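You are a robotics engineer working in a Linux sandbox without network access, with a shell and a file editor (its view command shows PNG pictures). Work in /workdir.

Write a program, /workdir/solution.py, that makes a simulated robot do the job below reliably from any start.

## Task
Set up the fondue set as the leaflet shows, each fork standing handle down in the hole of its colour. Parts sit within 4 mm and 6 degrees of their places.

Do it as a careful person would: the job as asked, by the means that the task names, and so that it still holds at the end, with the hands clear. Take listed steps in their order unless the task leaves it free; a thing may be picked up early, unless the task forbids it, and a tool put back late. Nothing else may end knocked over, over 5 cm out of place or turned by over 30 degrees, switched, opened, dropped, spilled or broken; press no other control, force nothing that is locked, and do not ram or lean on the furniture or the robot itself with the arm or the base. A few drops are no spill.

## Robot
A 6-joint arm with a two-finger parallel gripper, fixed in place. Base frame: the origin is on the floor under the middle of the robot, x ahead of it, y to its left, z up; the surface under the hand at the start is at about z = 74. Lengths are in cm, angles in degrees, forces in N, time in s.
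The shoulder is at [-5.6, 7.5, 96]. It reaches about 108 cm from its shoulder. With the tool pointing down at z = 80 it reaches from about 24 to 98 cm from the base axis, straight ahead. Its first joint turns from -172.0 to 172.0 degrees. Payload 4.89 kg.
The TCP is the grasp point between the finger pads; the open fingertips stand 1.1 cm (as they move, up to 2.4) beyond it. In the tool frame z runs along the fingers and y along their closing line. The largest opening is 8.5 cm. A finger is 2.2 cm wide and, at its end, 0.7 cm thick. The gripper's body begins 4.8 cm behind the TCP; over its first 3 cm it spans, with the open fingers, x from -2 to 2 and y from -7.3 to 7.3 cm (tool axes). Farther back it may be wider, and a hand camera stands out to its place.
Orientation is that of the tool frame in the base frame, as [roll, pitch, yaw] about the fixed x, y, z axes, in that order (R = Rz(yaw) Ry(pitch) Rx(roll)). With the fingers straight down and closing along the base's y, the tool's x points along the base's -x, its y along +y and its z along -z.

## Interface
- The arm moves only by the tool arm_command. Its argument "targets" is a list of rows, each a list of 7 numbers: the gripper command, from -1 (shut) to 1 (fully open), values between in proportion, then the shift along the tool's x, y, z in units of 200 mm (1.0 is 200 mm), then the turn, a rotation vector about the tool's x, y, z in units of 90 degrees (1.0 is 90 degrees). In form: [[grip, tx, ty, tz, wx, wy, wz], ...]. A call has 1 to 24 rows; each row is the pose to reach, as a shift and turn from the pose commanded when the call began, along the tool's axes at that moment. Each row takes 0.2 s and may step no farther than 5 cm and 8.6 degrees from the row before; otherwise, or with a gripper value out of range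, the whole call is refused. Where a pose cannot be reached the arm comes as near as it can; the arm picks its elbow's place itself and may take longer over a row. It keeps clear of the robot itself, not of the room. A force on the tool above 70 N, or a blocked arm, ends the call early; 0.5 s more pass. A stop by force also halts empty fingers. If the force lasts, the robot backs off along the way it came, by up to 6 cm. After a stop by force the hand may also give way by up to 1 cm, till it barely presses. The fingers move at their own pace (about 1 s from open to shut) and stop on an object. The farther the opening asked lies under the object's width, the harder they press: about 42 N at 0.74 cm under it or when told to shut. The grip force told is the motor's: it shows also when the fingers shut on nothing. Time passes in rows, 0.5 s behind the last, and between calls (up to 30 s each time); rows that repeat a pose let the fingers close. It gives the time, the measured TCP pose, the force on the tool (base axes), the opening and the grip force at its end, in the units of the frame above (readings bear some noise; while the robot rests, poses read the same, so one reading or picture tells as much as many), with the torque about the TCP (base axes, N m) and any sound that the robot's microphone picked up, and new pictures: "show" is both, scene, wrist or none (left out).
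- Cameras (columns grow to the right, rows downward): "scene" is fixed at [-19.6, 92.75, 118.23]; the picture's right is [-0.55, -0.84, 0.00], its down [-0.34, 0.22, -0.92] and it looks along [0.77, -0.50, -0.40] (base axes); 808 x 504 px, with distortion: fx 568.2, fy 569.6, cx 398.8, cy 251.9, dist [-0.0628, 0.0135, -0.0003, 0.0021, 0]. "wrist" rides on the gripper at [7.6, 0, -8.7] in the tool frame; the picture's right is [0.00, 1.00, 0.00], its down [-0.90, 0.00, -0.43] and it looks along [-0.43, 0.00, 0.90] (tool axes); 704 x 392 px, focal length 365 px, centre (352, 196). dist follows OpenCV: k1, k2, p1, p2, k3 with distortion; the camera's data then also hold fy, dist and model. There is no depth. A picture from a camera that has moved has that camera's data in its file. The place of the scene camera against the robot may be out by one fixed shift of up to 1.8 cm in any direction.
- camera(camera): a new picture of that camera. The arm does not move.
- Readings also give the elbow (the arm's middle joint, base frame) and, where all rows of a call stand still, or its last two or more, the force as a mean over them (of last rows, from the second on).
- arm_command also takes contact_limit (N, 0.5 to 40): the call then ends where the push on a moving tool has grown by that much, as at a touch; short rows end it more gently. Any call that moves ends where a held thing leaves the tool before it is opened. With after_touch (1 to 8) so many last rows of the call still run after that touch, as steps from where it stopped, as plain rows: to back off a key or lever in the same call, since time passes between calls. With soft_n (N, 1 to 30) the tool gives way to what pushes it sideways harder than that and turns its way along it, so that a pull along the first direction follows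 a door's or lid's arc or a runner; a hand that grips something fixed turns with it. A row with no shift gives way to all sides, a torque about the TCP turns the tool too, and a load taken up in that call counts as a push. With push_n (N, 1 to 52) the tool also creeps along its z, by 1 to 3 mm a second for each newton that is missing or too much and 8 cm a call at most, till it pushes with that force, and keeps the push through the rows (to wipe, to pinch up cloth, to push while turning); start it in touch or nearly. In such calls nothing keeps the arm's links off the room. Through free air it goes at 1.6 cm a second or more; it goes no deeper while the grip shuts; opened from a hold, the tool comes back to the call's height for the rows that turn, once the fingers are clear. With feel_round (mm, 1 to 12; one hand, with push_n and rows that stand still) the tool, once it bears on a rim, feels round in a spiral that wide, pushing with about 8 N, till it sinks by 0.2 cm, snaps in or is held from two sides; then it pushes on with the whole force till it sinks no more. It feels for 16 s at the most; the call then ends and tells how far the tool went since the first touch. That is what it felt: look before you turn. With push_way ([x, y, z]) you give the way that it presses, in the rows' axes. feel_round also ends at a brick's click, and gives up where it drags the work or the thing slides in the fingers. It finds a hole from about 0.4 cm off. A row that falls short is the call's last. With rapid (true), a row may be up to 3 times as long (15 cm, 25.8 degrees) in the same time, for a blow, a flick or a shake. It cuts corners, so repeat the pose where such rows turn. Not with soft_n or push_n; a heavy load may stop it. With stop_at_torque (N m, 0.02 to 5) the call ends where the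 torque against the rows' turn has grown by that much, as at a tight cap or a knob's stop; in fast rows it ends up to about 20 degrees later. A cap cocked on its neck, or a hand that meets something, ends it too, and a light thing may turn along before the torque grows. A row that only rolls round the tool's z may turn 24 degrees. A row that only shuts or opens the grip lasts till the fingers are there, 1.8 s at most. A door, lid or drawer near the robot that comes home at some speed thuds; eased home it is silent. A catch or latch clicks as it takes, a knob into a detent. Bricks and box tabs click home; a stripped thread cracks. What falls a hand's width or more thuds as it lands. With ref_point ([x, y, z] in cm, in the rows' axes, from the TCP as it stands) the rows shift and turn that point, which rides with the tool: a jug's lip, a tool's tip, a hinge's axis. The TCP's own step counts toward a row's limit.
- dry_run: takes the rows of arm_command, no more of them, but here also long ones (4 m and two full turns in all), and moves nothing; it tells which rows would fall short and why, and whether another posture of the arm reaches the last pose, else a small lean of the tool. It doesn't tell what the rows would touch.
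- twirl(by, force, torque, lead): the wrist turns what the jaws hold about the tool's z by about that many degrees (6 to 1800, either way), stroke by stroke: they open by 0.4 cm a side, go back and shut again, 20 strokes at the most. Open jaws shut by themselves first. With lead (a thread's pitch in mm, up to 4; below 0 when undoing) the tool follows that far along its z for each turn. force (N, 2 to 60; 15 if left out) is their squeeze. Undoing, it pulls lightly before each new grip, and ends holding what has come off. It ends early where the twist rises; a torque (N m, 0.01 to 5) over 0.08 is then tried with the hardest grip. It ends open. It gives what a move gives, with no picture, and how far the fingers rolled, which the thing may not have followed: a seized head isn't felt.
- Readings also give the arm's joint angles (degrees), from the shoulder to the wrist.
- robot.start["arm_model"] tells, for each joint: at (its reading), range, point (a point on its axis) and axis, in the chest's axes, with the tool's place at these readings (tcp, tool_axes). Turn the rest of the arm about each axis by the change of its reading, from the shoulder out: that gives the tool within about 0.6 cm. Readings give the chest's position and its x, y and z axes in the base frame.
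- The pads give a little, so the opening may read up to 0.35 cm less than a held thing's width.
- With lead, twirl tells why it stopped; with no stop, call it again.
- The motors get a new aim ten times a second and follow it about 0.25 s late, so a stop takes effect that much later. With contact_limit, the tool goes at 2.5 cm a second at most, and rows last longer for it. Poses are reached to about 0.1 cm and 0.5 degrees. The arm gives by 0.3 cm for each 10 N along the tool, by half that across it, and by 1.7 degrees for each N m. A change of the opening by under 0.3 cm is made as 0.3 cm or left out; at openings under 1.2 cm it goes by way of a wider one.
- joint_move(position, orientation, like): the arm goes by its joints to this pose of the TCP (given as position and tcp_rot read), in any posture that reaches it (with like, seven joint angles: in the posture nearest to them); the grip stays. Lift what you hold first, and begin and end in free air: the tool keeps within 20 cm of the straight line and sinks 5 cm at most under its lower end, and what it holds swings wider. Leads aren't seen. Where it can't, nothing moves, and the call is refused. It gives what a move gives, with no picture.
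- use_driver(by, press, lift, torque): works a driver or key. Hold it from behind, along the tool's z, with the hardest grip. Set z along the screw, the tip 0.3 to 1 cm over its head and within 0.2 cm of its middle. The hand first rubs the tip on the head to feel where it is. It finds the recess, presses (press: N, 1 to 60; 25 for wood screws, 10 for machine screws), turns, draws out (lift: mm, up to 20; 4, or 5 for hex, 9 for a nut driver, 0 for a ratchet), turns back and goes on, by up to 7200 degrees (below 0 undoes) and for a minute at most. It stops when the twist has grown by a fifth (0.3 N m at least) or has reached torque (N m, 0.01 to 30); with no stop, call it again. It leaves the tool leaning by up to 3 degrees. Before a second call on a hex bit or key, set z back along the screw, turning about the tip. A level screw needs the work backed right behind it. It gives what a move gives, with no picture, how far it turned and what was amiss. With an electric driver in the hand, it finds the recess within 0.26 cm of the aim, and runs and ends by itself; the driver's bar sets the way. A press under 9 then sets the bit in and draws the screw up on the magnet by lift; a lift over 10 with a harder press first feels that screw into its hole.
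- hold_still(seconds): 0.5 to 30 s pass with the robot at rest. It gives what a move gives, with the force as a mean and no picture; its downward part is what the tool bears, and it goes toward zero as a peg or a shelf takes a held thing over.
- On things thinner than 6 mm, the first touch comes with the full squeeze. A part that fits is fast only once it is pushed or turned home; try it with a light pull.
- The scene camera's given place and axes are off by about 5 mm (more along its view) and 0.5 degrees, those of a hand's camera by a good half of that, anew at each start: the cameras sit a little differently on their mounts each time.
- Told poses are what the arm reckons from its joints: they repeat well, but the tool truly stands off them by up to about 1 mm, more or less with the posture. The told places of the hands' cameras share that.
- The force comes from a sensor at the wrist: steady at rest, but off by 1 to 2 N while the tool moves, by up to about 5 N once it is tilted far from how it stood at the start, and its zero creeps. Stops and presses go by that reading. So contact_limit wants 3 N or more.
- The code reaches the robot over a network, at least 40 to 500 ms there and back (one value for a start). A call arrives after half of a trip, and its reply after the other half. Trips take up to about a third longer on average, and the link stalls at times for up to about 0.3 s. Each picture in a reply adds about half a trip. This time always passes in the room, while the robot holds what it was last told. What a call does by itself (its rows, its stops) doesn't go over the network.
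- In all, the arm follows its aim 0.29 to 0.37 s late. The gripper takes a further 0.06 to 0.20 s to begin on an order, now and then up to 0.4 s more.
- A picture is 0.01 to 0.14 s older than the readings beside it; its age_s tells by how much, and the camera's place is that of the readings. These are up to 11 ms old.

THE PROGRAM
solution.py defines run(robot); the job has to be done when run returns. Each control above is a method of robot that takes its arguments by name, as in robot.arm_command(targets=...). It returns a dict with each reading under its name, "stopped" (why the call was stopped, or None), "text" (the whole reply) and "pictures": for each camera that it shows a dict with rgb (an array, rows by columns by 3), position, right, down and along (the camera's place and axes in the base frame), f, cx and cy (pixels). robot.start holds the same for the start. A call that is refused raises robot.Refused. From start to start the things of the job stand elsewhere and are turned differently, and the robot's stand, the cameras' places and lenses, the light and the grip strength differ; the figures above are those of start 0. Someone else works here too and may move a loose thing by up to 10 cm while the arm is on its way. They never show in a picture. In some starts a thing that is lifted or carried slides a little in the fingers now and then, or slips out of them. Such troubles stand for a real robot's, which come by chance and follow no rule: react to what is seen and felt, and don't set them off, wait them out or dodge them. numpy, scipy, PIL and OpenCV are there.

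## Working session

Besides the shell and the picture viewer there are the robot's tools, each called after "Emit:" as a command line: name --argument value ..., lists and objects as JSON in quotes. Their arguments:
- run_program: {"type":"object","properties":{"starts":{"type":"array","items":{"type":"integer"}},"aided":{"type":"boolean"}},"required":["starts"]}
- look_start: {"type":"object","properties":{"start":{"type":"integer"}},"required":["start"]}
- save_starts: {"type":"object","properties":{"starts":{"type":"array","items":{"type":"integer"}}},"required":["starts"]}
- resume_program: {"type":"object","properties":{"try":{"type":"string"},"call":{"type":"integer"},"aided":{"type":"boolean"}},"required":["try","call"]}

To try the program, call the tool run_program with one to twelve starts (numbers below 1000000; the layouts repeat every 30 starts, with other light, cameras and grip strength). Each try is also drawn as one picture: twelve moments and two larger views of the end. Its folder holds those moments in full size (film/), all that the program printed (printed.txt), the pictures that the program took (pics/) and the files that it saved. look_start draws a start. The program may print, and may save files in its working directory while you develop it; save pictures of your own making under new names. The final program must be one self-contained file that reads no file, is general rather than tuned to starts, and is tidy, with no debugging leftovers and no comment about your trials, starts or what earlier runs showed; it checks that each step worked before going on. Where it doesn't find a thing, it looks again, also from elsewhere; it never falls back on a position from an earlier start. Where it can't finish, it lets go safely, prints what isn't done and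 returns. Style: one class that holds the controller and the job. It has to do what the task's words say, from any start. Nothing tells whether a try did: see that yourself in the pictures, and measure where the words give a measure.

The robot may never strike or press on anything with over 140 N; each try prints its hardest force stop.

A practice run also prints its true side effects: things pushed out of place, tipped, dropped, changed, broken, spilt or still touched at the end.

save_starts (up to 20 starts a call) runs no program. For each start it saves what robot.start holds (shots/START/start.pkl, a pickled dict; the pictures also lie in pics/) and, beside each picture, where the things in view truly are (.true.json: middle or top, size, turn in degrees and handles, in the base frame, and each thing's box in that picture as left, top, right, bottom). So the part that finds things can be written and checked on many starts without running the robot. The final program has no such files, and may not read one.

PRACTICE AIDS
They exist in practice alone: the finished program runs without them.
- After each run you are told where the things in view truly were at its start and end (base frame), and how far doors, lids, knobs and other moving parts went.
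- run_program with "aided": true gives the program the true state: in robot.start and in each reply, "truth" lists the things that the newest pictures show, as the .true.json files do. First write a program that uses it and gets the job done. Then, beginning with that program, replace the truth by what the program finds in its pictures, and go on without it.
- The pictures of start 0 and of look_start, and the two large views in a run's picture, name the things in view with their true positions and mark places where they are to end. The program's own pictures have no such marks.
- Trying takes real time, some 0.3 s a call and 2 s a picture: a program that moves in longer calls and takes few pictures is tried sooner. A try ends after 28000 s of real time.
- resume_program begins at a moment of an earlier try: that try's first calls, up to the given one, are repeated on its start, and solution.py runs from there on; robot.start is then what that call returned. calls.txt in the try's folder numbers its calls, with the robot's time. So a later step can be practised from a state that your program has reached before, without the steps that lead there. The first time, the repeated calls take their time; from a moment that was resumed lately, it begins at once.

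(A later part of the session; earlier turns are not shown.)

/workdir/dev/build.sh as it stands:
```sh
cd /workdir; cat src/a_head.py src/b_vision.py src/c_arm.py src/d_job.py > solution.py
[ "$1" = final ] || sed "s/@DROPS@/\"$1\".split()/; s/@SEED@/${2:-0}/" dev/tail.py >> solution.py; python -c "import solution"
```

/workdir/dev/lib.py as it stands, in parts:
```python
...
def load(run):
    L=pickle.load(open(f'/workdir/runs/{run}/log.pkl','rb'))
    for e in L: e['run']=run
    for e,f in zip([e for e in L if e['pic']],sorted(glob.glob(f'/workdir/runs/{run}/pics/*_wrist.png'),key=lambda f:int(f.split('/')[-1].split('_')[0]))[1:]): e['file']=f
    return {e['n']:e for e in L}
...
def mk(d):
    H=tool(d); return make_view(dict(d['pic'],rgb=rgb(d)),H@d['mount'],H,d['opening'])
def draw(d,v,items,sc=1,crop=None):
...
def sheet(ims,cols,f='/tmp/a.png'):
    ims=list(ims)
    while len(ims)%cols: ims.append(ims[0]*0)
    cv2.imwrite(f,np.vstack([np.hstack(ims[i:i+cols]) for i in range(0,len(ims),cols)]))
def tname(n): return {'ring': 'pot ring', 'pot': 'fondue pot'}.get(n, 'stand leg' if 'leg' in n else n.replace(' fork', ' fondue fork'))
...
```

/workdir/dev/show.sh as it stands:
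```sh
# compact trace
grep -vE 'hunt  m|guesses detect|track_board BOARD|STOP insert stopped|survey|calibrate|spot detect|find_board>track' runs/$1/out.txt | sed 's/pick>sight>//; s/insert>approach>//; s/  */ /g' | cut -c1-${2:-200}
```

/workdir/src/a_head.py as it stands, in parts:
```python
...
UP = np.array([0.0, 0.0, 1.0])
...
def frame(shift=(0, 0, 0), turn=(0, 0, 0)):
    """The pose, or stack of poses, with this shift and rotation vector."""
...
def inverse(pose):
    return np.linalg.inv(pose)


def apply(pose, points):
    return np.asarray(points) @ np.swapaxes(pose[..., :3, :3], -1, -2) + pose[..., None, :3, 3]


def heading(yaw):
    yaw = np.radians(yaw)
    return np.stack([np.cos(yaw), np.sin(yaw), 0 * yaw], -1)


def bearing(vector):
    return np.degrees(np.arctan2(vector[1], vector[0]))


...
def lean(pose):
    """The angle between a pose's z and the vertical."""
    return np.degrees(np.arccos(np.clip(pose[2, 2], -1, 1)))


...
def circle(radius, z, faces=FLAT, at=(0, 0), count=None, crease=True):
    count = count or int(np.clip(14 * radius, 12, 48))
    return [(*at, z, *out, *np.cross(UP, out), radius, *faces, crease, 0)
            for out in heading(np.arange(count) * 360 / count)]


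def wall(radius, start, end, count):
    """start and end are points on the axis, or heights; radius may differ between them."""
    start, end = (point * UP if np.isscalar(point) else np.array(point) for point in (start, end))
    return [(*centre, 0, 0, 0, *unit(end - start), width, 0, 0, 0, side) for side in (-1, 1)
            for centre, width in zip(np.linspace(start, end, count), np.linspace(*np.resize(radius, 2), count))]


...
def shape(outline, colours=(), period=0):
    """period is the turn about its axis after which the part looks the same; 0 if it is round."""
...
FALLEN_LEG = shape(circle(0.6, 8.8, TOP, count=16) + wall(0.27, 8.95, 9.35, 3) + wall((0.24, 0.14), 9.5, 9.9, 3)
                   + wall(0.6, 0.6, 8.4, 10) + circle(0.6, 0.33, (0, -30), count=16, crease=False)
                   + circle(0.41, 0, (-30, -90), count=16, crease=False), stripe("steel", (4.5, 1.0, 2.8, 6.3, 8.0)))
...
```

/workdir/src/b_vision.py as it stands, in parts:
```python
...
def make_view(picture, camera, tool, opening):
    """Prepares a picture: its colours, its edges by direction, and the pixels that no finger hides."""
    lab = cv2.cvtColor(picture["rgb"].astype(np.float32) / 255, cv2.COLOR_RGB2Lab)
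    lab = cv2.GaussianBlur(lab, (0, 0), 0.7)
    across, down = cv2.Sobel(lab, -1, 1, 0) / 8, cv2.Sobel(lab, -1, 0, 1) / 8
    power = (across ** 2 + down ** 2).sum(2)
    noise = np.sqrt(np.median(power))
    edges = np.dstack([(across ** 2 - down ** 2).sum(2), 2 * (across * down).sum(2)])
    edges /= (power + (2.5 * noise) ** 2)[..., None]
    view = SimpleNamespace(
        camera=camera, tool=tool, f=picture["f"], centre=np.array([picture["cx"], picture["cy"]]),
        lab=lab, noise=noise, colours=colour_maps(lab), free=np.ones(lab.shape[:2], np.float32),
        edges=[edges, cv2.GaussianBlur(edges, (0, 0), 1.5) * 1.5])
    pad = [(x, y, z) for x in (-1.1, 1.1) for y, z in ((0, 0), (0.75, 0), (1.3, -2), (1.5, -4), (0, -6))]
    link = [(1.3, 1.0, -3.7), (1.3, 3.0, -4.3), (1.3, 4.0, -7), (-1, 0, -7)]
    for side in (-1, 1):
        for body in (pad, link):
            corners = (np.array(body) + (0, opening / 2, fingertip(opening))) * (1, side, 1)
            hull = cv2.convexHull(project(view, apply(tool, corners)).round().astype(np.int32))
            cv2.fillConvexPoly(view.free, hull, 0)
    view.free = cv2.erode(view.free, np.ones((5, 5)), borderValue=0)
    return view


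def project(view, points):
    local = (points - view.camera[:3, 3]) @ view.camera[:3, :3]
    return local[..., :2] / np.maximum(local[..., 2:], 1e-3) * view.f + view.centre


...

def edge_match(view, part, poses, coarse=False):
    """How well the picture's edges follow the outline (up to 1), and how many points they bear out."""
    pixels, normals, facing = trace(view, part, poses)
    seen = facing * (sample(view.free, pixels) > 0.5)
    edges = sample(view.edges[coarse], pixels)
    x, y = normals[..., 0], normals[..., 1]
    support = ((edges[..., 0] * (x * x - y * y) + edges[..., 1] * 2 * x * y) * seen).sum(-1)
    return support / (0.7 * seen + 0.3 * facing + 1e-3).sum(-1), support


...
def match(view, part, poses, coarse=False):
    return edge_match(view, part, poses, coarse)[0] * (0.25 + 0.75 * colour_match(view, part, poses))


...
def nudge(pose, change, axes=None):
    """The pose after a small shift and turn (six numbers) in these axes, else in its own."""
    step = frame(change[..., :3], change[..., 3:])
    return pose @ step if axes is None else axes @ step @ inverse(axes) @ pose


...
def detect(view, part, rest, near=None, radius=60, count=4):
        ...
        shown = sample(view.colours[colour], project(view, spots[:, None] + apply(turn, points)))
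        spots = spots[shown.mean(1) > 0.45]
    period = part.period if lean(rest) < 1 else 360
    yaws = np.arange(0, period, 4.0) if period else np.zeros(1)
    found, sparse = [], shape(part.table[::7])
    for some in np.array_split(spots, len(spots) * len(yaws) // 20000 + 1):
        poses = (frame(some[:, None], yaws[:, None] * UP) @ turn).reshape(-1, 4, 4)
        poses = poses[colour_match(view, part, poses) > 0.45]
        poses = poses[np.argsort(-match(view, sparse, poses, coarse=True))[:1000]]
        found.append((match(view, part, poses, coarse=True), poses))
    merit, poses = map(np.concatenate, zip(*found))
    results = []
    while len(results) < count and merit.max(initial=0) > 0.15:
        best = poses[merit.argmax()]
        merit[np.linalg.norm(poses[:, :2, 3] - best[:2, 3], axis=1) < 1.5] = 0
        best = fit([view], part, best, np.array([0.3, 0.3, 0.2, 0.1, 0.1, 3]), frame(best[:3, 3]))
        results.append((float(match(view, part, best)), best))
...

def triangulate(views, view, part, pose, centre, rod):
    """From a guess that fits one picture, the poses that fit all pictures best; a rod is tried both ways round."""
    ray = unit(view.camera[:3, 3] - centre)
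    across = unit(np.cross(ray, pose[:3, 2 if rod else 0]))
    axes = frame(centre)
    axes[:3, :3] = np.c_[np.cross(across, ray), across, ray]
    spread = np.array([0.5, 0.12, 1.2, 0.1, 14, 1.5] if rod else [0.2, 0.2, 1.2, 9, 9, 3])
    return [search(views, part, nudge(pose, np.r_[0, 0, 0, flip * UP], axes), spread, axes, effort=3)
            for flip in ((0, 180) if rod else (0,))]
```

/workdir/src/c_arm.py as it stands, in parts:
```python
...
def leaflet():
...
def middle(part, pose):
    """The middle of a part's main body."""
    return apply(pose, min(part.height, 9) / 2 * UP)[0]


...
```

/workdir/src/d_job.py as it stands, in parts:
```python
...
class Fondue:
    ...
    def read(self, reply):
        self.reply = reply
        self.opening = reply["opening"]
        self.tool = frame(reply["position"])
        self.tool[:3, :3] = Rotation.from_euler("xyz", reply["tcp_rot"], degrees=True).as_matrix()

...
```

```bash
cd /workdir && grep -v survey runs/013_start6/out.txt | sed -n 10,60p | sed 's/pick>sight>//; s/  */ /g' | cut -c1-220; cat > /tmp/v.py <<'E'
import sys
exec(open('/workdir/dev/lib.py').read())
L=load(sys.argv[1]); a0,a1=int(sys.argv[2]),int(sys.argv[3]); sc=float(sys.argv[4]) if len(sys.argv)>4 else .6
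ims=[]
for n,e in L.items():
    if 'file' in e and a0<=n<=a1:
        a=cv2.imread(e['file']); cv2.putText(a,str(n),(5,30),0,1,(0,255,255),2); ims.append(cv2.resize(a,None,fx=sc,fy=sc,interpolation=cv2.INTER_AREA))
sheet(ims,int(1500/704/sc+.3))
E
cp /tmp/v.py dev/pics.py; python dev/pics.py 013_start6 20 34 0.7
```

```text
== candle cup t 50.2 # 11
 #12 spot detect candle cup 0.95[28.5 65.1] 0.14[29.1 66.3] 0.13[27.2 64.6] 0.1s
 #13 pick m [0.95 0.95] e 0.98 53 d [-0.03 0.01 0.05] [0. 0. 0.3] err [-0.08 -0.11 -0.01] lean 0.0/0 yaw 0.3/-48.0
DROP planned at 16 of 24
 #22 STOP insert>approach>carry TEST DROP the held thing left the tool [55.4 52.55 82.83] F [0.0, 0.2, 0.9] op 5.64
SETBACK candle cup #22 insert>approach>carry it slipped out of the fingers
== candle cup t 82.5 # 24
 #25 find_board>track_board BOARD m [0.98] e 0.98 153 d [-0.02 0.02 0.02] [-0. -0. 0.] 
 #26 leads>guesses detect candle cup 0.53[51.8 55.2] 0.1s
 #26 leads>guesses detect candle cup 0.52[51.7 55.2] 0.1s
 #29 hunt>guesses detect candle cup 0.81[51.8 55.1] 0.22[53.4 54.9] 0.19[52.1 53.7] 0.2s
 #29 hunt>guesses detect candle cup 0.79[51.4 55.4] 0.26[52.7 55. ] 0.1s
 #29 hunt m [0.78 0.37 0.34] e 0.44 25 d [ 0.18 0.09 -0.36] [-15.1 -22.5 -1.6] err [ 0.25 -0.09 -1.43] lean 27.1/57 yaw 0.9/-66.0
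 #29 hunt m [0.8 0.39 0.31] e 0.43 24 d [ 0.12 -0.03 -1.44] [-14.9 -23.1 0.1] err [ 0.25 -0.11 -1.45] lean 27.5/57 yaw 2.7/-66.0
 #29 hunt m [0.75 0.35 0.28] e 0.39 22 d [-0.64 0.11 -0.07] [ -8.7 -17.7 0. ] err [ 0.23 -0.16 -0.59] lean 19.7/57 yaw 2.2/-66.0
 #29 hunt>guesses detect candle cup 0.32[52.4 55.6] 0.14[51.9 54. ] 0.1s
 #29 hunt>guesses detect candle cup 0.27[51.9 55.4] 0.16[51.4 53.6] 0.1s
 #29 hunt m [0.8 0.38 0.26] e 0.36 20 d [ 0.06 -0.07 0.99] [ 1.4 -21.9 4.4] err [ 0.22 -0.05 -0.51] lean 22.0/57 yaw -4.3/-66.0
 #29 hunt m [0.78 0.36 0.26] e 0.35 19 d [ 0.09 -0.27 -0.01] [ -2.6 -17.3 0.9] err [ 0.13 -0.09 -0.45] lean 16.1/57 yaw -6.6/-66.0
 #29 hunt m [0.76 0.32 0.05] e 0.08 4 d [ 0.14 0.69 -2.13] [-10.8 -8.7 1.3] err [ 0.37 -0.29 -1.83] lean 13.0/57 yaw -4.3/-66.0
 #29 hunt>guesses detect candle cup 0.18[51.1 56. ] 0.1s
 #29 hunt>guesses detect candle cup 0.18[51.2 55.8] 0.1s
 #29 hunt m [0.76 0.24 0.22] e 0.35 19 d [ 0.22 -0.23 0.47] [8.5 9.5 2.7] err [-0.32 0.17 -0.16] lean 12.2/57 yaw 5.1/-66.0
 #29 hunt m [0.8 0.33 0.24] e 0.31 17 d [ 0.5 -0.45 1.22] [ -1.6 -19.4 1.3] err [ 0.03 -0.04 -0.27] lean 18.1/57 yaw -7.3/-66.0
HUNT #29 [51.81 55.2 75.49] candle cup NONE truth [([51.9, 55.2, 76.4], 57, -66.0)] in board 
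 #30 leads>guesses detect candle cup 0.40[51.4 55.6] 0.15[58.4 65.7] 0.12[66.1 70. ] 0.2s
 #30 leads>guesses detect candle cup 0.38[51.6 55.3] 0.15[58.4 65.2] 0.12[66.2 69.2] 0.2s
 #31 leads>guesses detect candle cup 0.65[51.9 55.3] 0.33[53. 54.9] 0.27[35.7 57.7] 0.24[77. 64.9] 0.3s
 #31 leads>guesses detect candle cup 0.59[51.5 55.5] 0.29[35.6 57.3] 0.22[76.1 64.9] 0.21[74.9 65.9] 0.2s
 #32 leads>guesses detect candle cup 0.27[76.6 65.9] 0.26[79.9 61.9] 0.19[75.7 64.6] 0.17[80.5 63.5] 0.3s
 #32 leads>guesses detect candle cup 0.29[79.6 60.8] 0.28[76.3 64.8] 0.18[80.1 62.4] 0.10[80.7 59.3] 0.2s
 #33 leads>guesses detect candle cup 0.29[51.9 56.1] 0.24[88.5 26.3] 0.21[90. 26.6] 0.20[88.8 27.7] 0.2s
 #33 leads>guesses detect candle cup 0.24[51.7 55.1] 0.22[87.4 26.4] 0.17[89.1 27. ] 0.14[88.2 24.9] 0.2s
 #34 leads>guesses detect candle cup 0.61[52.7 55.5] 0.53[51.4 55. ] 0.20[32.4 79.5] 0.19[27.4 76.5] 0.3s
 #34 leads>guesses detect candle cup 0.52[51.7 55.4] 0.35[50.2 54.7] 0.19[32. 78.7] 0.19[28.2 76.2] 0.3s
 #35 leads>guesses detect candle cup 0.13[42. 15.5] 0.1s
 #35 leads>guesses detect candle cup 0.0s
 #36 leads>guesses detect candle cup 0.66[51.8 55.3] 0.26[81. 61.] 0.22[77.4 65.2] 0.21[52.5 54.2] 0.3s
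 #36 leads>guesses detect candle cup 0.65[51.8 55.3] 0.27[80.1 61.1] 0.23[76.3 65.3] 0.20[83.9 67. ] 0.3s
 #37 leads>guesses detect candle cup 0.24[86.5 26. ] 0.24[88.8 26.1] 0.24[86.7 27.7] 0.21[85.8 29. ] 0.2s
 #37 leads>guesses detect candle cup 0.25[85.8 26.2] 0.24[88.3 26. ] 0.24[86.6 27.7] 0.22[85.5 28.8] 0.3s
 #39 leads>guesses detect candle cup 0.19[12.6 84.6] 0.16[-8.6 60.3] 0.15[25.5 90.5] 0.12[26.7 89.1] 0.2s
 #39 leads>guesses detect candle cup 0.18[12.1 83.9] 0.15[24.8 89.6] 0.12[26.5 88.1] 0.11[-8.4 59.6] 0.2s
 #41 leads>guesses detect candle cup 0.0s
 #41 leads>guesses detect candle cup 0.0s
 #42 leads>guesses detect candle cup 0.18[24.7 28. ] 0.10[51.7 54.6] 0.2s
 #42 leads>guesses detect candle cup 0.17[24.7 27.8] 0.1s
 #44 STOP leads>gaze>travel REACH time: 177.4
position: [-43.2, 47.26, 107.95]
tcp_rot: [179.7, -7.9, -47.3]
force: [0.6, 0.4, 1.1]
```

View /tmp/a.png

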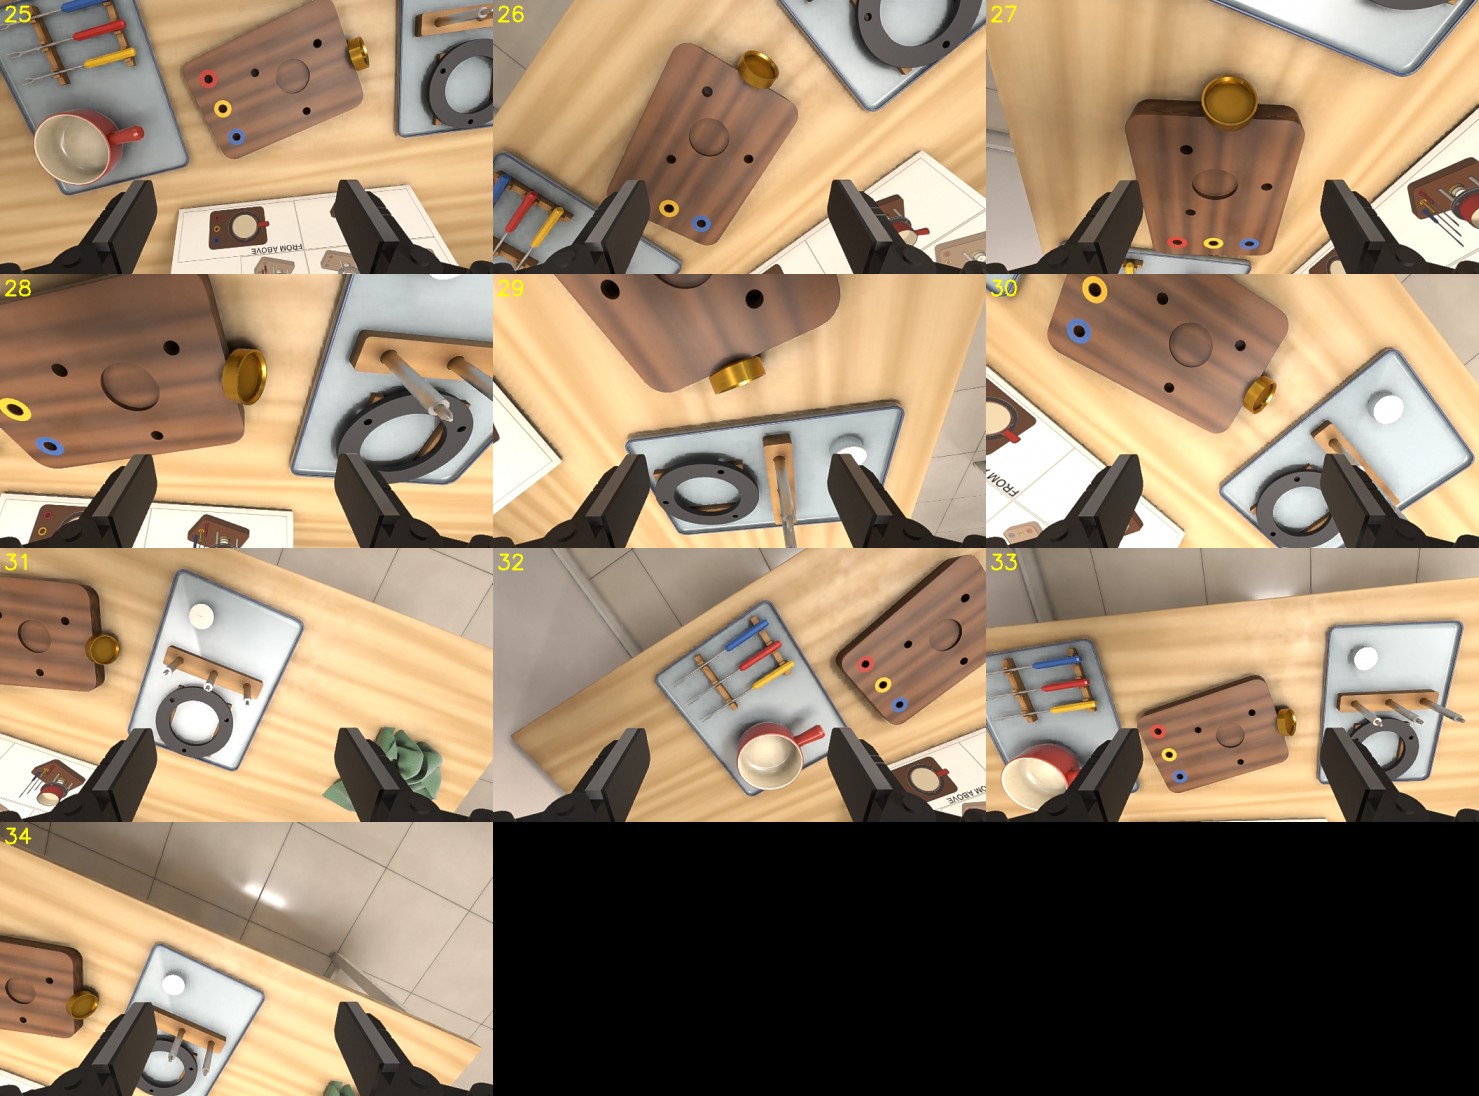

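```bash
cd /workdir && ls runs; cat > /tmp/s.py <<'E'
import pickle,glob,numpy as np
for f in sorted(glob.glob('/workdir/runs/*/log.pkl')):
    try: L=pickle.load(open(f,'rb'))
    except Exception as ex: print(f,ex); continue
    for i,e in enumerate(L):
        if isinstance(e,dict) and 'left the tool' in (e.get('stopped') or ''):
            j=i
            while j>0 and L[j-1]['opening']<L[i-1]['opening']+.3: j-=1
            print(f.split('/')[-2],i,e.get('held'),e.get('where'),'grip at',L[j]['time'],L[j]['position'],'slip',e['time'],e['position'],'op',L[i-1]['opening'],e['opening'],e['stopped'][:120], e.get('sound'))
E
python /tmp/s.py; grep -A12 "REACH" runs/013_start6/out.txt | head -30
```

```text
003_start0
004_start23
005_start1
005_start10
005_start20
006_start10
007_start0
007_start1
007_start3
007_start4
008_start11
008_start12
008_start13
008_start14
008_start15
008_start16
008_start17
008_start5
008_start7
008_start9
009_start12
010_start13
010_start16
010_start5
010_start9
011_start16
011_start6
011_start8
012_start6
012_start8
013_start6
007_start0 32 None None grip at 54.6 [24.18, 70.45, 88.61] slip 142.7 [32.55, 80.44, 81.83] op 4.48 0.0 stopped in row 5: the held thing left the tool; the commanded pose is now the measured one None
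010_start16 40 tea light put>approach>travel>move grip at 138.6 [23.1, 58.76, 77.84] slip 144.8 [46.76, 49.56, 91.17] op 3.74 3.36 stopped in row 15: the held thing left the tool; the commanded pose is now the measured one None
013_start6 21 candle cup insert>approach>carry grip at 72.3 [28.51, 65.06, 77.31] slip 79.0 [55.4, 52.55, 82.83] op 4.81 5.64 TEST DROP the held thing left the tool None
  #44 STOP pick>sight>leads>gaze>travel REACH time: 177.4
position: [-43.2, 47.26, 107.95]
tcp_rot: [179.7, -7.9, -47.3]
force: [0.6, 0.4, 1.1]
torque: [-0.02, 0.09, 0.02]
opening: 8.53
finger_force: 0.0
joint angles: [125.1, 29.9, 0.0, 59.5, 81.4, 90.7, -7.5]
elbow: [-6.72, 16.9, 132.83]
out of reach, approached as far as the arm can: row 5 (row 5: the arm would meet the robot's body; short by 2.2 cm and 2.0 degrees)
joints allow a tur [-43.2   47.26 107.95] F [0.6, 0.4, 1.1] op 8.53
  #44 pick>sight>leads>guesses detect candle cup 0.25[-33.2  49.4] 0.22[-31.1  47.2] 0.19[-34.  48.] 0.2s
  #44 pick>sight>leads>guesses detect candle cup 0.28[-33.4  49.1] 0.24[-31.4  47.2] 0.15[-32.9  46.8] 0.2s
--
  #70 STOP pick>sight>leads>gaze>travel REACH time: 297.0
position: [-43.08, 47.42, 107.89]
tcp_rot: [-179.9, -7.7, -47.5]
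force: [0.2, 0.1, 1.1]
torque: [0.0, 0.05, 0.03]
opening: 8.53
finger_force: 0.1
joint angles: [125.0, 29.8, 0.0, 59.8, 81.9, 91.1, -7.4]
elbow: [-6.71, 16.89, 132.91]
out of reach, approached as far as the arm can: row 5 (row 5: the arm would meet the robot's body; short by 2.3 cm and 2.0 degrees)
joints allow a tu [-43.08  47.42 107.89] F [0.2, 0.1, 1.1] op 8.53
  #70 pick>sight>leads>guesses detect candle cup 0.22[-32.9  49.4] 0.18[-32.2  47.1] 0.17[-33.8  48.1] 0.14[-31.1  48. ] 0.2s
  #70 pick>sight>leads>guesses detect candle cup 0.27[-33.1  49.2] 0.17[-34.2  48. ] 0.17[-34.1  50. ] 0.16[-32.9  46.9] 0.2s
--
  #96 STOP pick>sight>leads>gaze>travel REACH time: 418.0
position: [-43.13, 47.49, 107.87]
```

```bash
cd /workdir && grep -il "slip\|left the" runs/*/printed.txt runs/*/out.txt 2>/dev/null; cat > /tmp/s.py <<'E'
import pickle,glob,numpy as np
for f in sorted(glob.glob('/workdir/runs/*/log.pkl')):
    L=pickle.load(open(f,'rb'))
    print(f.split('/')[-2],len(L),end=' ')
    for i,e in enumerate(L):
        if i and isinstance(e,dict) and 'opening' in e and L[i-1].get('finger_force',0)>10 and e['opening']<L[i-1]['opening']-.3 and L[i-1]['opening']>.4:
            j=i-1
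            while j>0 and abs(L[j-1]['opening']-L[i-1]['opening'])<.2: j-=1
            print('\n   ',i,e.get('held'),e.get('where'),'grip at',L[j]['time'],L[j]['position'],'slip',e['time'],e['position'],'op',L[i-1]['opening'],e['opening'],(e['stopped'] or '')[:60],end='')
    print()
E
python /tmp/s.py
```

```text
runs/007_start0/printed.txt
runs/010_start16/printed.txt
runs/011_start16/printed.txt
runs/013_start6/printed.txt
runs/008_start15/out.txt
runs/008_start9/out.txt
runs/010_start16/out.txt
runs/011_start16/out.txt
runs/013_start6/out.txt
003_start0 10 
004_start23 25 
005_start1 30 
005_start10 30 
005_start20 30 
006_start10 64 
007_start0 64 
    21 None None grip at 88.7 [29.13, 66.98, 86.63] slip 95.0 [47.6, 51.21, 85.54] op 1.22 0.0 
007_start1 64 
007_start3 64 
007_start4 64 
008_start11 108 
008_start12 108 
008_start13 108 
008_start14 108 
008_start15 117 
008_start16 108 
008_start17 108 
008_start5 108 
008_start7 108 
008_start9 117 
009_start12 188 
010_start13 199 
010_start16 162 
    40 tea light put>approach>travel>move grip at 138.6 [23.1, 58.76, 77.84] slip 144.8 [46.76, 49.56, 91.17] op 3.74 3.36 stopped in row 15: the held thing left the tool; the command
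010_start5 188 
010_start9 195 
011_start16 253 
    55 leg 1 approach>carry grip at 168.5 [28.65, 64.57, 82.29] slip 175.3 [41.0, 49.16, 87.28] op 1.19 0.77 
011_start6 600 
011_start8 649 
012_start6 129 
012_start8 207 
013_start6 154 
```

```bash
cd /workdir && python - <<'E'
def sub(f,a,b):
    s=open(f).read(); assert s.count(a)==1,(a,s.count(a)); open(f,'w').write(s.replace(a,b))
f='src/b_vision.py'
sub(f,'edges=[edges, cv2.GaussianBlur(edges, (0, 0), 1.5) * 1.5])','edges=[edges, cv2.GaussianBlur(edges, (0, 0), 1.5) * 1.5, cv2.GaussianBlur(edges, (0, 0), 4) * 2.5])')
s=open(f).read()
s=s.replace('coarse=False','blur=0').replace('view.edges[coarse]','view.edges[blur]').replace('poses, coarse)','poses, blur)').replace('coarse=True','blur=1')
s=s[:s.index('def triangulate')]+'''def locate(views, part, point, reach):
    """The poses that fit all pictures best, for a part whose middle is near this point, turned anyhow."""
    random = np.random.default_rng(0)
    centre = frame((part.centre[:, 2].min() + min(part.centre[:, 2].max(), 10)) / 2 * UP)
    size = np.median(np.linalg.norm(part.centre - centre[:3, 3], axis=1) + part.radius)
    sparse = shape(part.table[::3], part.colours)

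    def rate(measure, form, poses, *blur):
        chunks = np.array_split(poses.reshape(-1, 4, 4) @ inverse(centre), poses.size // 80000 + 1)
        merits = [np.mean([measure(view, form, chunk, *blur) for view in views], 0) for chunk in chunks]
        return np.concatenate(merits).reshape(poses.shape[:-2])

    count = 300000
    turns = Rotation.random(count, random).as_rotvec(degrees=True)
    poses = frame(point + reach * random.uniform(-1, 1, (count, 3)), turns)
    poses = poses[np.argsort(-rate(colour_match, part, poses))[:count // 10]]
    poses = poses[np.argsort(-rate(match, sparse, poses, 2))]
    for keep, stride, blur in ((300, 0.4, 2), (300, 0.3, 2), (150, 0.2, 2), (100, 0.15, 1), (60, 0.15, 1), (60, 0.1, 1),
                               (40, 0.1, 1), (30, 0.05, 0), (20, 0.03, 0)):
        spread = stride * np.array([1, 1, 1, 57 / size, 57 / size, 100])
        changes = spread * random.normal(size=(keep, 6000 // keep, 6)) * np.exp(random.normal(size=(keep, 6000 // keep, 6)) * 0.7)
        changes[:, 0] = 0
        cloud = nudge(poses[:keep, None], changes)
        merits = rate(match, part if blur < 2 else sparse, cloud, blur)
        poses = cloud[np.arange(keep), merits.argmax(1)][np.argsort(-merits.max(1))]
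    return poses @ inverse(centre)
'''
open(f,'w').write(s)
E
cat > dev/tl.py <<'E'
exec(open('/workdir/dev/lib.py').read())
steps={p.name:p for p in leaflet()}
def test(run,ns,name,point,reach=(3.5,3.5,2.5)):
    L=load(run); ds=[L[n] for n in ns]; vs=[mk(d) for d in ds]; p=steps[name]
    t=time.time(); R=locate(vs,p.fallen,np.array(point),np.array(reach)); print('time',time.time()-t)
    print([(t['centre'],t['tilt'],t['yaw']) for t in ds[-1]['truth'] if t['name']==tname(name)])
    for r in R[:20:3]: print(np.array([match(v,p.fallen,r) for v in vs]),apply(r,p.height/2*UP)[0],'%.0f %.0f'%(lean(r),bearing(r[:2,2])))
    return [draw(d,v,[(p.fallen,R[0],(0,255,0))],2,(*project(v,middle(p,R[0])),110)) for d,v in zip(ds,vs)]
if __name__=='__main__':
    ims=test('013_start6',(27,28,29),'candle cup',(51.8,55.2,76.5))
    sheet(ims,3)
E
python dev/tl.py; grep HUNT runs/011_start16/out.txt | cut -c1-300 | head; grep -n "hunt" runs/011_start16/out.txt | cut -c1-100 | awk '{print $2}' | uniq | head
```

```text
time 6.0824196338653564
[([51.9, 55.2, 76.4], 57, -66.0)]
[0.93 0.87 0.85] [51.81 55.22 76.35] 123 -31
[0.93 0.87 0.85] [51.81 55.2  76.34] 123 -31
[0.94 0.87 0.84] [51.81 55.23 76.35] 123 -32
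[0.94 0.87 0.83] [51.83 55.21 76.35] 123 -31
[0.92 0.86 0.85] [51.8  55.23 76.33] 123 -31
[0.91 0.86 0.84] [51.8  55.21 76.32] 123 -31
[0.93 0.84 0.81] [51.8  55.23 76.33] 124 -30
HUNT leg 1 found err [0.1  0.13 0.07] lean 0.5/0 yaw 0.1/-27.0 truth [([24.9, 61.9, 79.4], 8, -26.0), ([30.3, 58.6, 79.4], 0, -27.0), ([37.5, 51.1, 76.9], 65, -95.0)] in board [-20.03   1.09  -2.36]
HUNT leg 2 found err [-0.02 -0.02 -0.03] lean 8.3/8 yaw 1.3/-26.0 truth [([24.9, 61.9, 79.4], 8, -26.0), ([41.9, 48.4, 79.6], 0, -39.0), ([37.5, 51.1, 76.9], 65, -95.0)] in board [-25.91   0.78  -2.42]
HUNT leg 3 NONE  truth [([50.3, 53.9, 79.6], 0, -38.0), ([41.9, 48.4, 79.6], 0, -39.0), ([37.5, 51.1, 76.9], 65, -95.0)] in board 
HUNT leg 3 found err [-0.83  0.26  0.19] lean 95.2/65 yaw 156.8/-95.0 truth [([50.3, 53.9, 79.6], 0, -38.0), ([41.9, 48.4, 79.6], 0, -39.0), ([37.5, 51.1, 76.9], 65, -95.0)] in board [-16.01  -3.03   0.72]
HUNT leg 3 found err [ 0.76  0.4  -2.15] lean 96.2/65 yaw 161.2/-95.0 truth [([50.3, 53.9, 79.6], 0, -38.0), ([41.9, 48.4, 79.6], 0, -39.0), ([37.5, 51.1, 76.9], 65, -95.0)] in board [-14.61  -2.56  -1.53]
HUNT leg 3 found err [0.05 0.   0.04] lean 0.6/0 yaw -0.3/-46.0 truth [([51.1, 55.4, 79.6], 0, -39.0), ([42.4, 50.4, 79.6], 0, -46.0), ([33.8, 53.0, 75.2], 87, 71.0)] in board [-5.46 -0.87 -2.19]
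HUNT ring NONE  truth [([48.3, 50.4, 82.5], 38, -36.0)] in board 
HUNT ring NONE  truth [([48.3, 50.4, 82.5], 38, -36.0)] in board 
HUNT ring NONE  truth [([48.3, 50.4, 82.5], 38, -36.0)] in board 
HUNT ring NONE  truth [([48.3, 50.4, 82.5], 38, -36.0)] in board 
#64
#85
#102
#106
#113
#120
#168
#186
#204
#222
```

View /tmp/a.png

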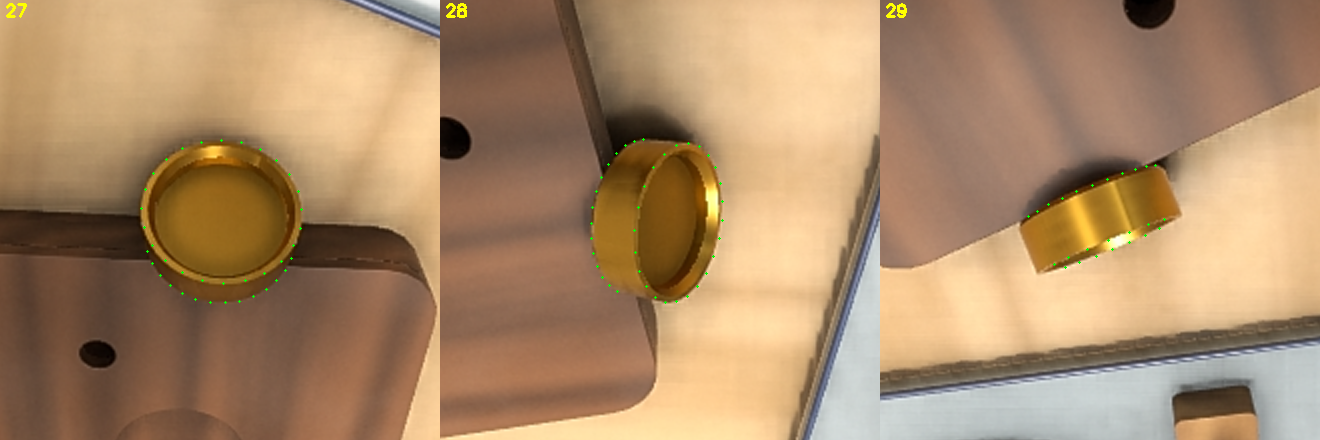

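```bash
cd /workdir && python - <<'E'
f='src/b_vision.py'
s=open(f).read()
s=s[:s.index('def locate')]+'''def locate(views, part, point, steepest):
    """The poses that fit all pictures best, for a part near this point that may lean by up to steepest."""
    random = np.random.default_rng(0)
    centre = frame((part.centre[:, 2].min() + min(part.centre[:, 2].max(), 10)) / 2 * UP)
    size = np.median(np.linalg.norm(part.centre - centre[:3, 3], axis=1) + part.radius)
    sparse = shape(part.table[::3], part.colours)

    def rate(measure, form, poses, *blur):
        chunks = np.array_split(poses.reshape(-1, 4, 4) @ inverse(centre), poses.size // 80000 + 1)
        merits = [np.mean([measure(view, form, chunk, *blur) for view in views], 0) for chunk in chunks]
        return np.concatenate(merits).reshape(poses.shape[:-2])

    count = 400000
    leans = random.uniform(0, steepest, (count, 1)) * heading(random.uniform(0, 360, count))
    poses = frame(random.normal(point, (1.8, 1.8, 2.5), (count, 3)), leans)
    poses = poses @ frame(turn=random.uniform(-180, 180, (count, 1)) * UP)
    colours = rate(colour_match, part, poses)
    poses = poses[colours >= min(0.6, np.quantile(colours, 0.97))][:count // 4]
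    poses = poses[np.argsort(-rate(match, sparse, poses, 2))]
    for keep, stride, blur in ((300, 0.4, 2), (300, 0.3, 2), (200, 0.2, 2), (150, 0.15, 1), (100, 0.15, 1),
                               (60, 0.1, 1), (40, 0.1, 1), (30, 0.05, 0), (20, 0.03, 0)):
        sizes = stride * np.array([1, 1, 1, 57 / size, 57 / size, 100])
        changes = sizes * random.standard_t(2, (keep, 6000 // keep, 6))
        changes[:, 0] = 0
        cloud = nudge(poses[:keep, None], changes)
        merits = rate(match, part if blur < 2 else sparse, cloud, blur)
        poses = cloud[np.arange(keep), merits.argmax(1)][np.argsort(-merits.max(1))]
    return poses @ inverse(centre)
'''
open(f,'w').write(s)
E
cat > dev/tl.py <<'E'
exec(open('/workdir/dev/lib.py').read())
steps={p.name:p for p in leaflet()}
def test(run,last,name,point=None,k=3,half=110):
    L=load(run); ds=[L[n] for n in L if n<=last and 'file' in L[n]][-k:]; vs=[mk(d) for d in ds]; p=steps[name]
    ts=[t for t in ds[-1]['truth'] if t['name']==tname(name)]
    if point is None: point=np.r_[np.array(max(ts,key=lambda t:t['tilt'])['centre'][:2])+(1,-1),76.5]
    t=time.time(); R=locate(vs,p.fallen,np.array(point),150 if p.rod else 80); print(run,last,'time %.0f'%(time.time()-t),[(t['centre'],t['tilt'],t['yaw']) for t in ts])
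    for r in R[[0,1,5,12,19]]: print('   ',np.array([match(v,p.fallen,r) for v in vs]),apply(r,p.height/2*UP)[0],'%.0f %.0f'%(lean(r),bearing(r[:2,2])))
    return [cv2.resize(draw(d,v,[(p.fallen,R[0],(0,255,0))],2,(*project(v,middle(p,R[0])),half)),(440,440)) for d,v in zip(ds,vs)]
if __name__=='__main__':
    ims=test('013_start6',29,'candle cup')+test('011_start16',102,'leg 1')+test('011_start16',113,'leg 1')+test('011_start16',168,'ring',half=150)
    sheet(ims,3)
E
python dev/tl.py
```

```text
013_start6 29 time 7 [([51.9, 55.2, 76.4], 57, -66.0)]
    [0.93 0.87 0.84] [51.83 55.22 76.32] 123 -31
    [0.91 0.78 0.74] [51.84 55.19 76.27] 57 148
    [0.9  0.79 0.7 ] [51.83 55.18 76.33] 57 148
    [0.86 0.7  0.71] [51.86 55.19 76.16] 61 149
    [0.75 0.65 0.67] [52.04 55.11 76.14] 65 145
011_start16 102 time 7 [([50.3, 53.9, 79.6], 0, -38.0), ([41.9, 48.4, 79.6], 0, -39.0), ([37.5, 51.1, 76.9], 65, -95.0)]
    [0.59 0.23 0.  ] [42.32 53.83 72.51] 91 67
    [0.59 0.22 0.  ] [42.55 53.73 72.29] 89 69
    [0.76 0.   0.  ] [42.23 48.04 75.53] 136 -35
    [0.75 0.   0.  ] [43.25 47.32 75.  ] 117 -33
    [0.74 0.   0.  ] [42.24 48.   75.64] 114 -33
011_start16 113 time 9 [([50.3, 53.9, 79.6], 0, -38.0), ([41.9, 48.4, 79.6], 0, -39.0), ([37.5, 51.1, 76.9], 65, -95.0)]
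    [0.52 0.62 0.59] [35.93 52.94 71.05] 153 -3
    [0.5  0.62 0.57] [36.01 52.95 70.98] 152 -4
    [0.49 0.51 0.63] [37.7  51.43 75.25] 143 141
    [0.49 0.51 0.61] [37.67 51.42 75.2 ] 143 141
    [0.49 0.55 0.5 ] [35.84 52.91 70.22] 154 -3
011_start16 168 time 13 [([48.3, 50.4, 82.5], 38, -36.0)]
    [0.74 0.78 0.71] [48.35 50.43 82.45] 38 179
    [0.73 0.8  0.68] [48.35 50.4  82.45] 38 180
    [0.74 0.75 0.7 ] [48.37 50.46 82.47] 38 179
    [0.71 0.77 0.65] [48.31 50.42 82.54] 39 178
    [0.71 0.75 0.54] [48.33 50.38 82.44] 38 -177
```

View /tmp/a.png

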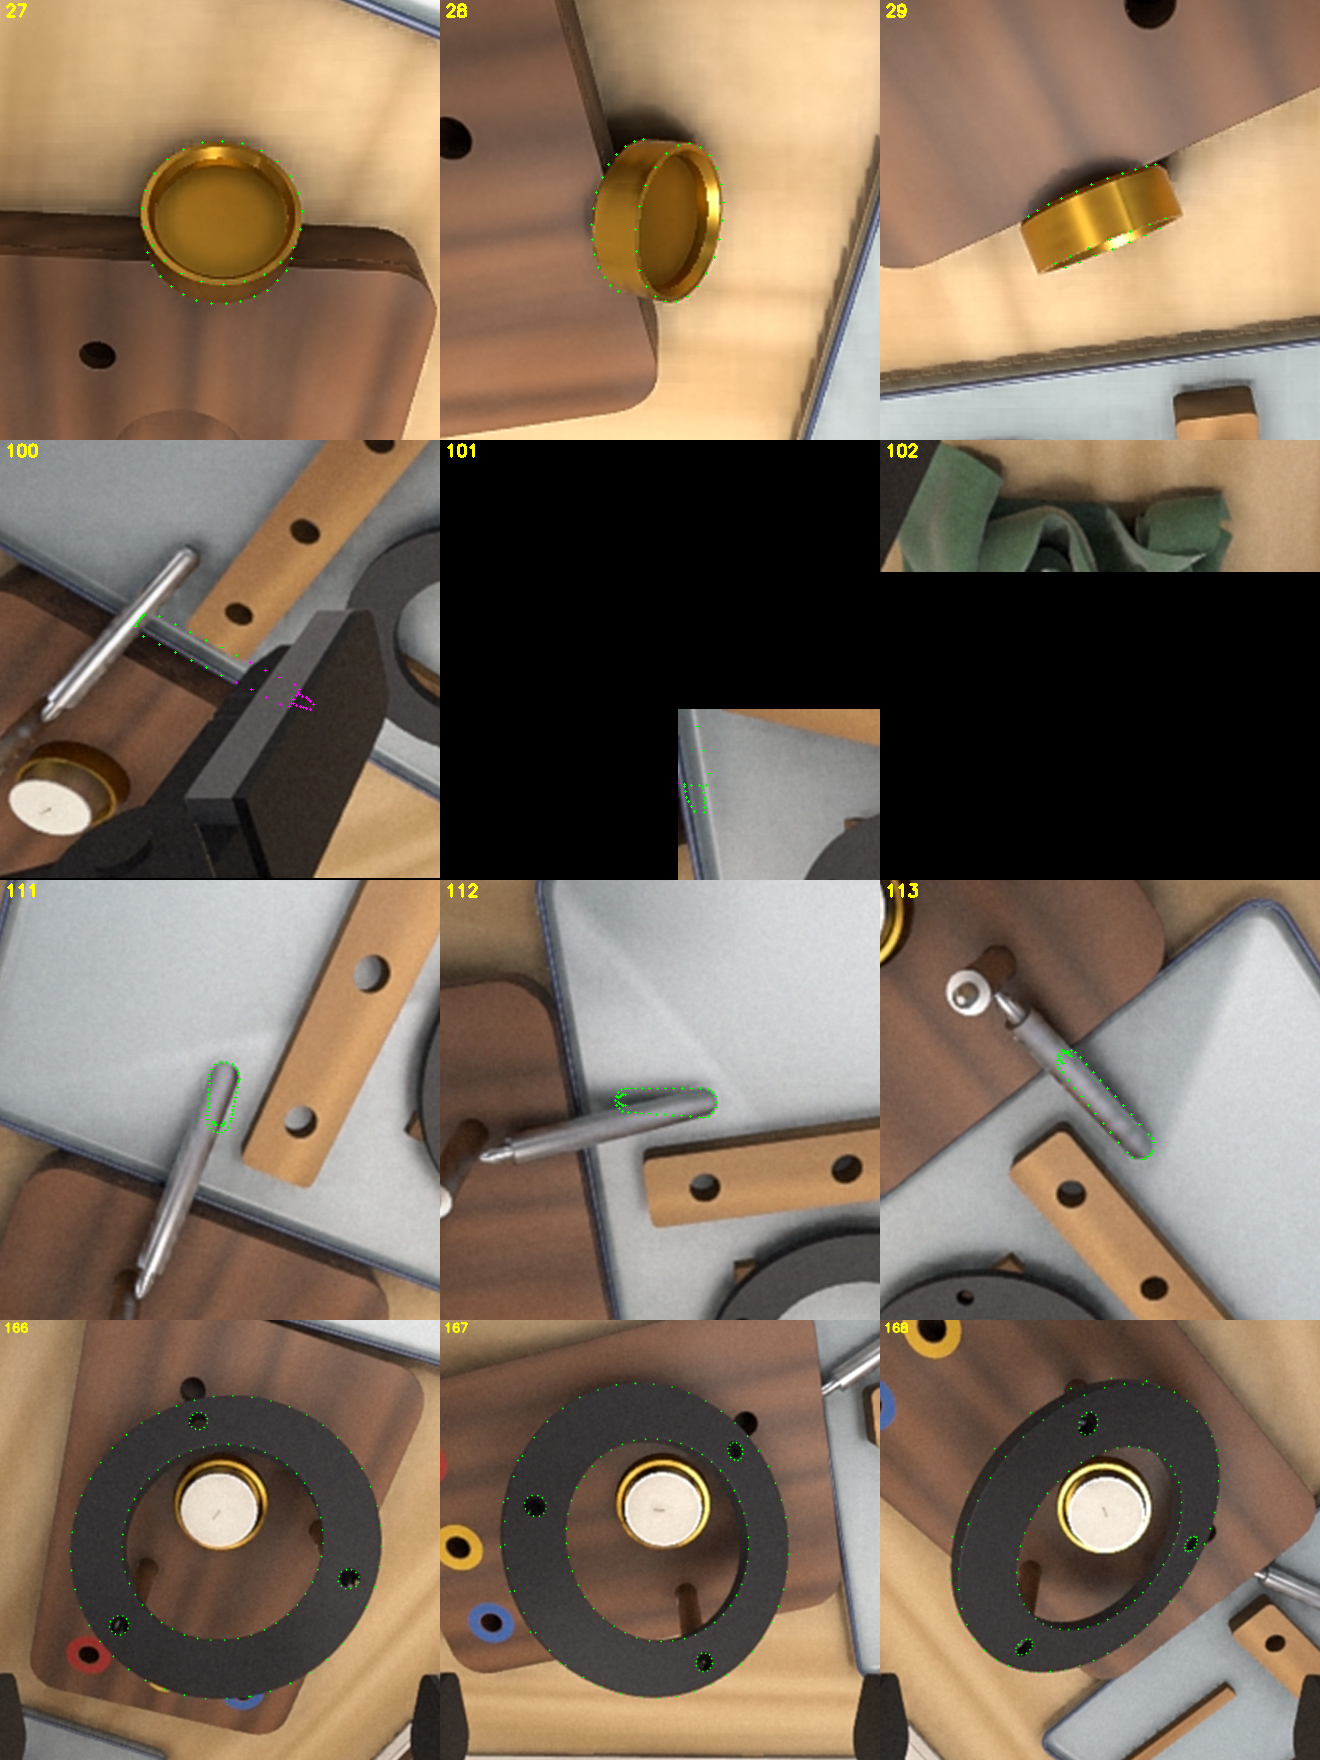

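```bash
cd /workdir && python - <<'E'
f='src/b_vision.py'
s=open(f).read()
s=s[:s.index('def locate')]+'''def locate(views, part, point, leans, floor):
    """The poses that fit all pictures best, for a part near this point that leans within these limits."""
    random = np.random.default_rng(0)
    centre = frame((part.centre[:, 2].min() + min(part.centre[:, 2].max(), 10)) / 2 * UP)
    size = np.median(np.linalg.norm(part.centre - centre[:3, 3], axis=1) + part.radius)
    sparse = shape(part.table[::3], part.colours)

    def rate(measure, form, poses, *blur):
        merits = []
        for some in np.array_split(poses.reshape(-1, 4, 4) @ inverse(centre), poses.size // 80000 + 1):
            angles = lean(some)
            lowest = (apply(some, sparse.centre)[..., 2] - np.outer(heading(angles)[:, 1], sparse.radius)).min(1)
            possible = (lowest > floor - 0.3) & (angles >= leans[0]) & (angles <= leans[1])
            merits.append(possible * np.mean([measure(view, form, some, *blur) for view in views], 0))
        return np.concatenate(merits).reshape(poses.shape[:-2])

    count = 400000
    turns = random.uniform(*leans, (count, 1)) * heading(random.uniform(0, 360, count))
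    poses = frame(random.normal(point, (1.8, 1.8, 2.5), (count, 3)), turns)
    poses = poses @ frame(turn=random.uniform(-180, 180, (count, 1)) * UP)
    colours = rate(colour_match, part, poses)
    poses = poses[colours >= min(0.6, np.quantile(colours, 0.97))][:count // 4]
    poses = poses[np.argsort(-rate(match, sparse, poses, 2))]
    for keep, stride, blur in ((300, 0.4, 2), (300, 0.3, 2), (200, 0.2, 2), (150, 0.15, 1), (100, 0.15, 1),
                               (60, 0.1, 1), (40, 0.1, 1), (30, 0.05, 0), (20, 0.03, 0)):
        sizes = stride * np.array([1, 1, 1, 57 / size, 57 / size, 100])
        changes = sizes * random.standard_t(2, (keep, 6000 // keep, 6))
        changes[:, 0] = 0
        changes[:, -3:, 3] += 180
        cloud = nudge(poses[:keep, None], changes)
        merits = rate(match, part if blur < 2 else sparse, cloud, blur)
        poses = cloud[np.arange(keep), merits.argmax(1)][np.argsort(-merits.max(1))]
    return poses @ inverse(centre)
'''
open(f,'w').write(s)
f='src/a_head.py'
s=open(f).read()
s=s.replace("np.clip(pose[2, 2], -1, 1)","np.clip(pose[..., 2, 2], -1, 1)").replace("wall(0.6, 0.6, 8.4, 10) + circle(0.6, 0.33","wall(0.6, 0.6, 8.4, 16) + circle(0.6, 0.33")
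open(f,'w').write(s)
E
sed -i 's/150 if p.rod else 80)/(45,135) if p.rod else (0,90),74)/; s/102,.leg 1.)/106,"leg 1")/' dev/tl.py; python dev/tl.py
```

```text
013_start6 29 time 6 [([51.9, 55.2, 76.4], 57, -66.0)]
    [0.89 0.8  0.71] [51.85 55.22 76.31] 57 149
    [0.9  0.77 0.73] [51.85 55.2  76.32] 58 148
    [0.9  0.8  0.69] [51.84 55.23 76.29] 57 148
    [0.71 0.61 0.65] [52.04 55.12 76.2 ] 65 145
    [0.79 0.46 0.39] [52.17 54.93 75.71] 34 153
011_start16 106 time 6 [([50.3, 53.9, 79.6], 0, -38.0), ([41.9, 48.4, 79.6], 0, -39.0), ([37.5, 51.1, 76.9], 65, -95.0)]
    [0.49 0.48 0.39] [31.36 55.44 76.84] 122 145
    [0.5  0.64 0.  ] [35.76 51.74 77.27] 114 -20
    [0.57 0.57 0.  ] [36.51 51.29 76.2 ] 112 -21
    [0.56 0.56 0.  ] [36.34 51.36 76.38] 113 -21
    [0.57 0.55 0.  ] [36.13 51.47 76.52] 113 -22
011_start16 113 time 10 [([50.3, 53.9, 79.6], 0, -38.0), ([41.9, 48.4, 79.6], 0, -39.0), ([37.5, 51.1, 76.9], 65, -95.0)]
    [0.71 0.43 0.46] [40.35 55.62 76.86] 95 62
    [0.55 0.46 0.53] [36.98 51.3  77.19] 110 -19
    [0.54 0.53 0.46] [37.91 51.26 75.35] 93 -23
    [0.6  0.42 0.49] [36.98 51.35 77.14] 112 -20
    [0.54 0.43 0.54] [36.97 51.33 76.96] 112 -19
011_start16 168 time 13 [([48.3, 50.4, 82.5], 38, -36.0)]
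    [0.75 0.8  0.69] [48.36 50.42 82.44] 38 180
    [0.73 0.79 0.71] [48.34 50.42 82.5 ] 38 -180
    [0.72 0.77 0.71] [48.32 50.4  82.55] 38 -179
    [0.68 0.72 0.63] [48.33 50.43 82.42] 37 177
    [0.6  0.69 0.47] [48.46 50.48 82.2 ] 36 -177
```

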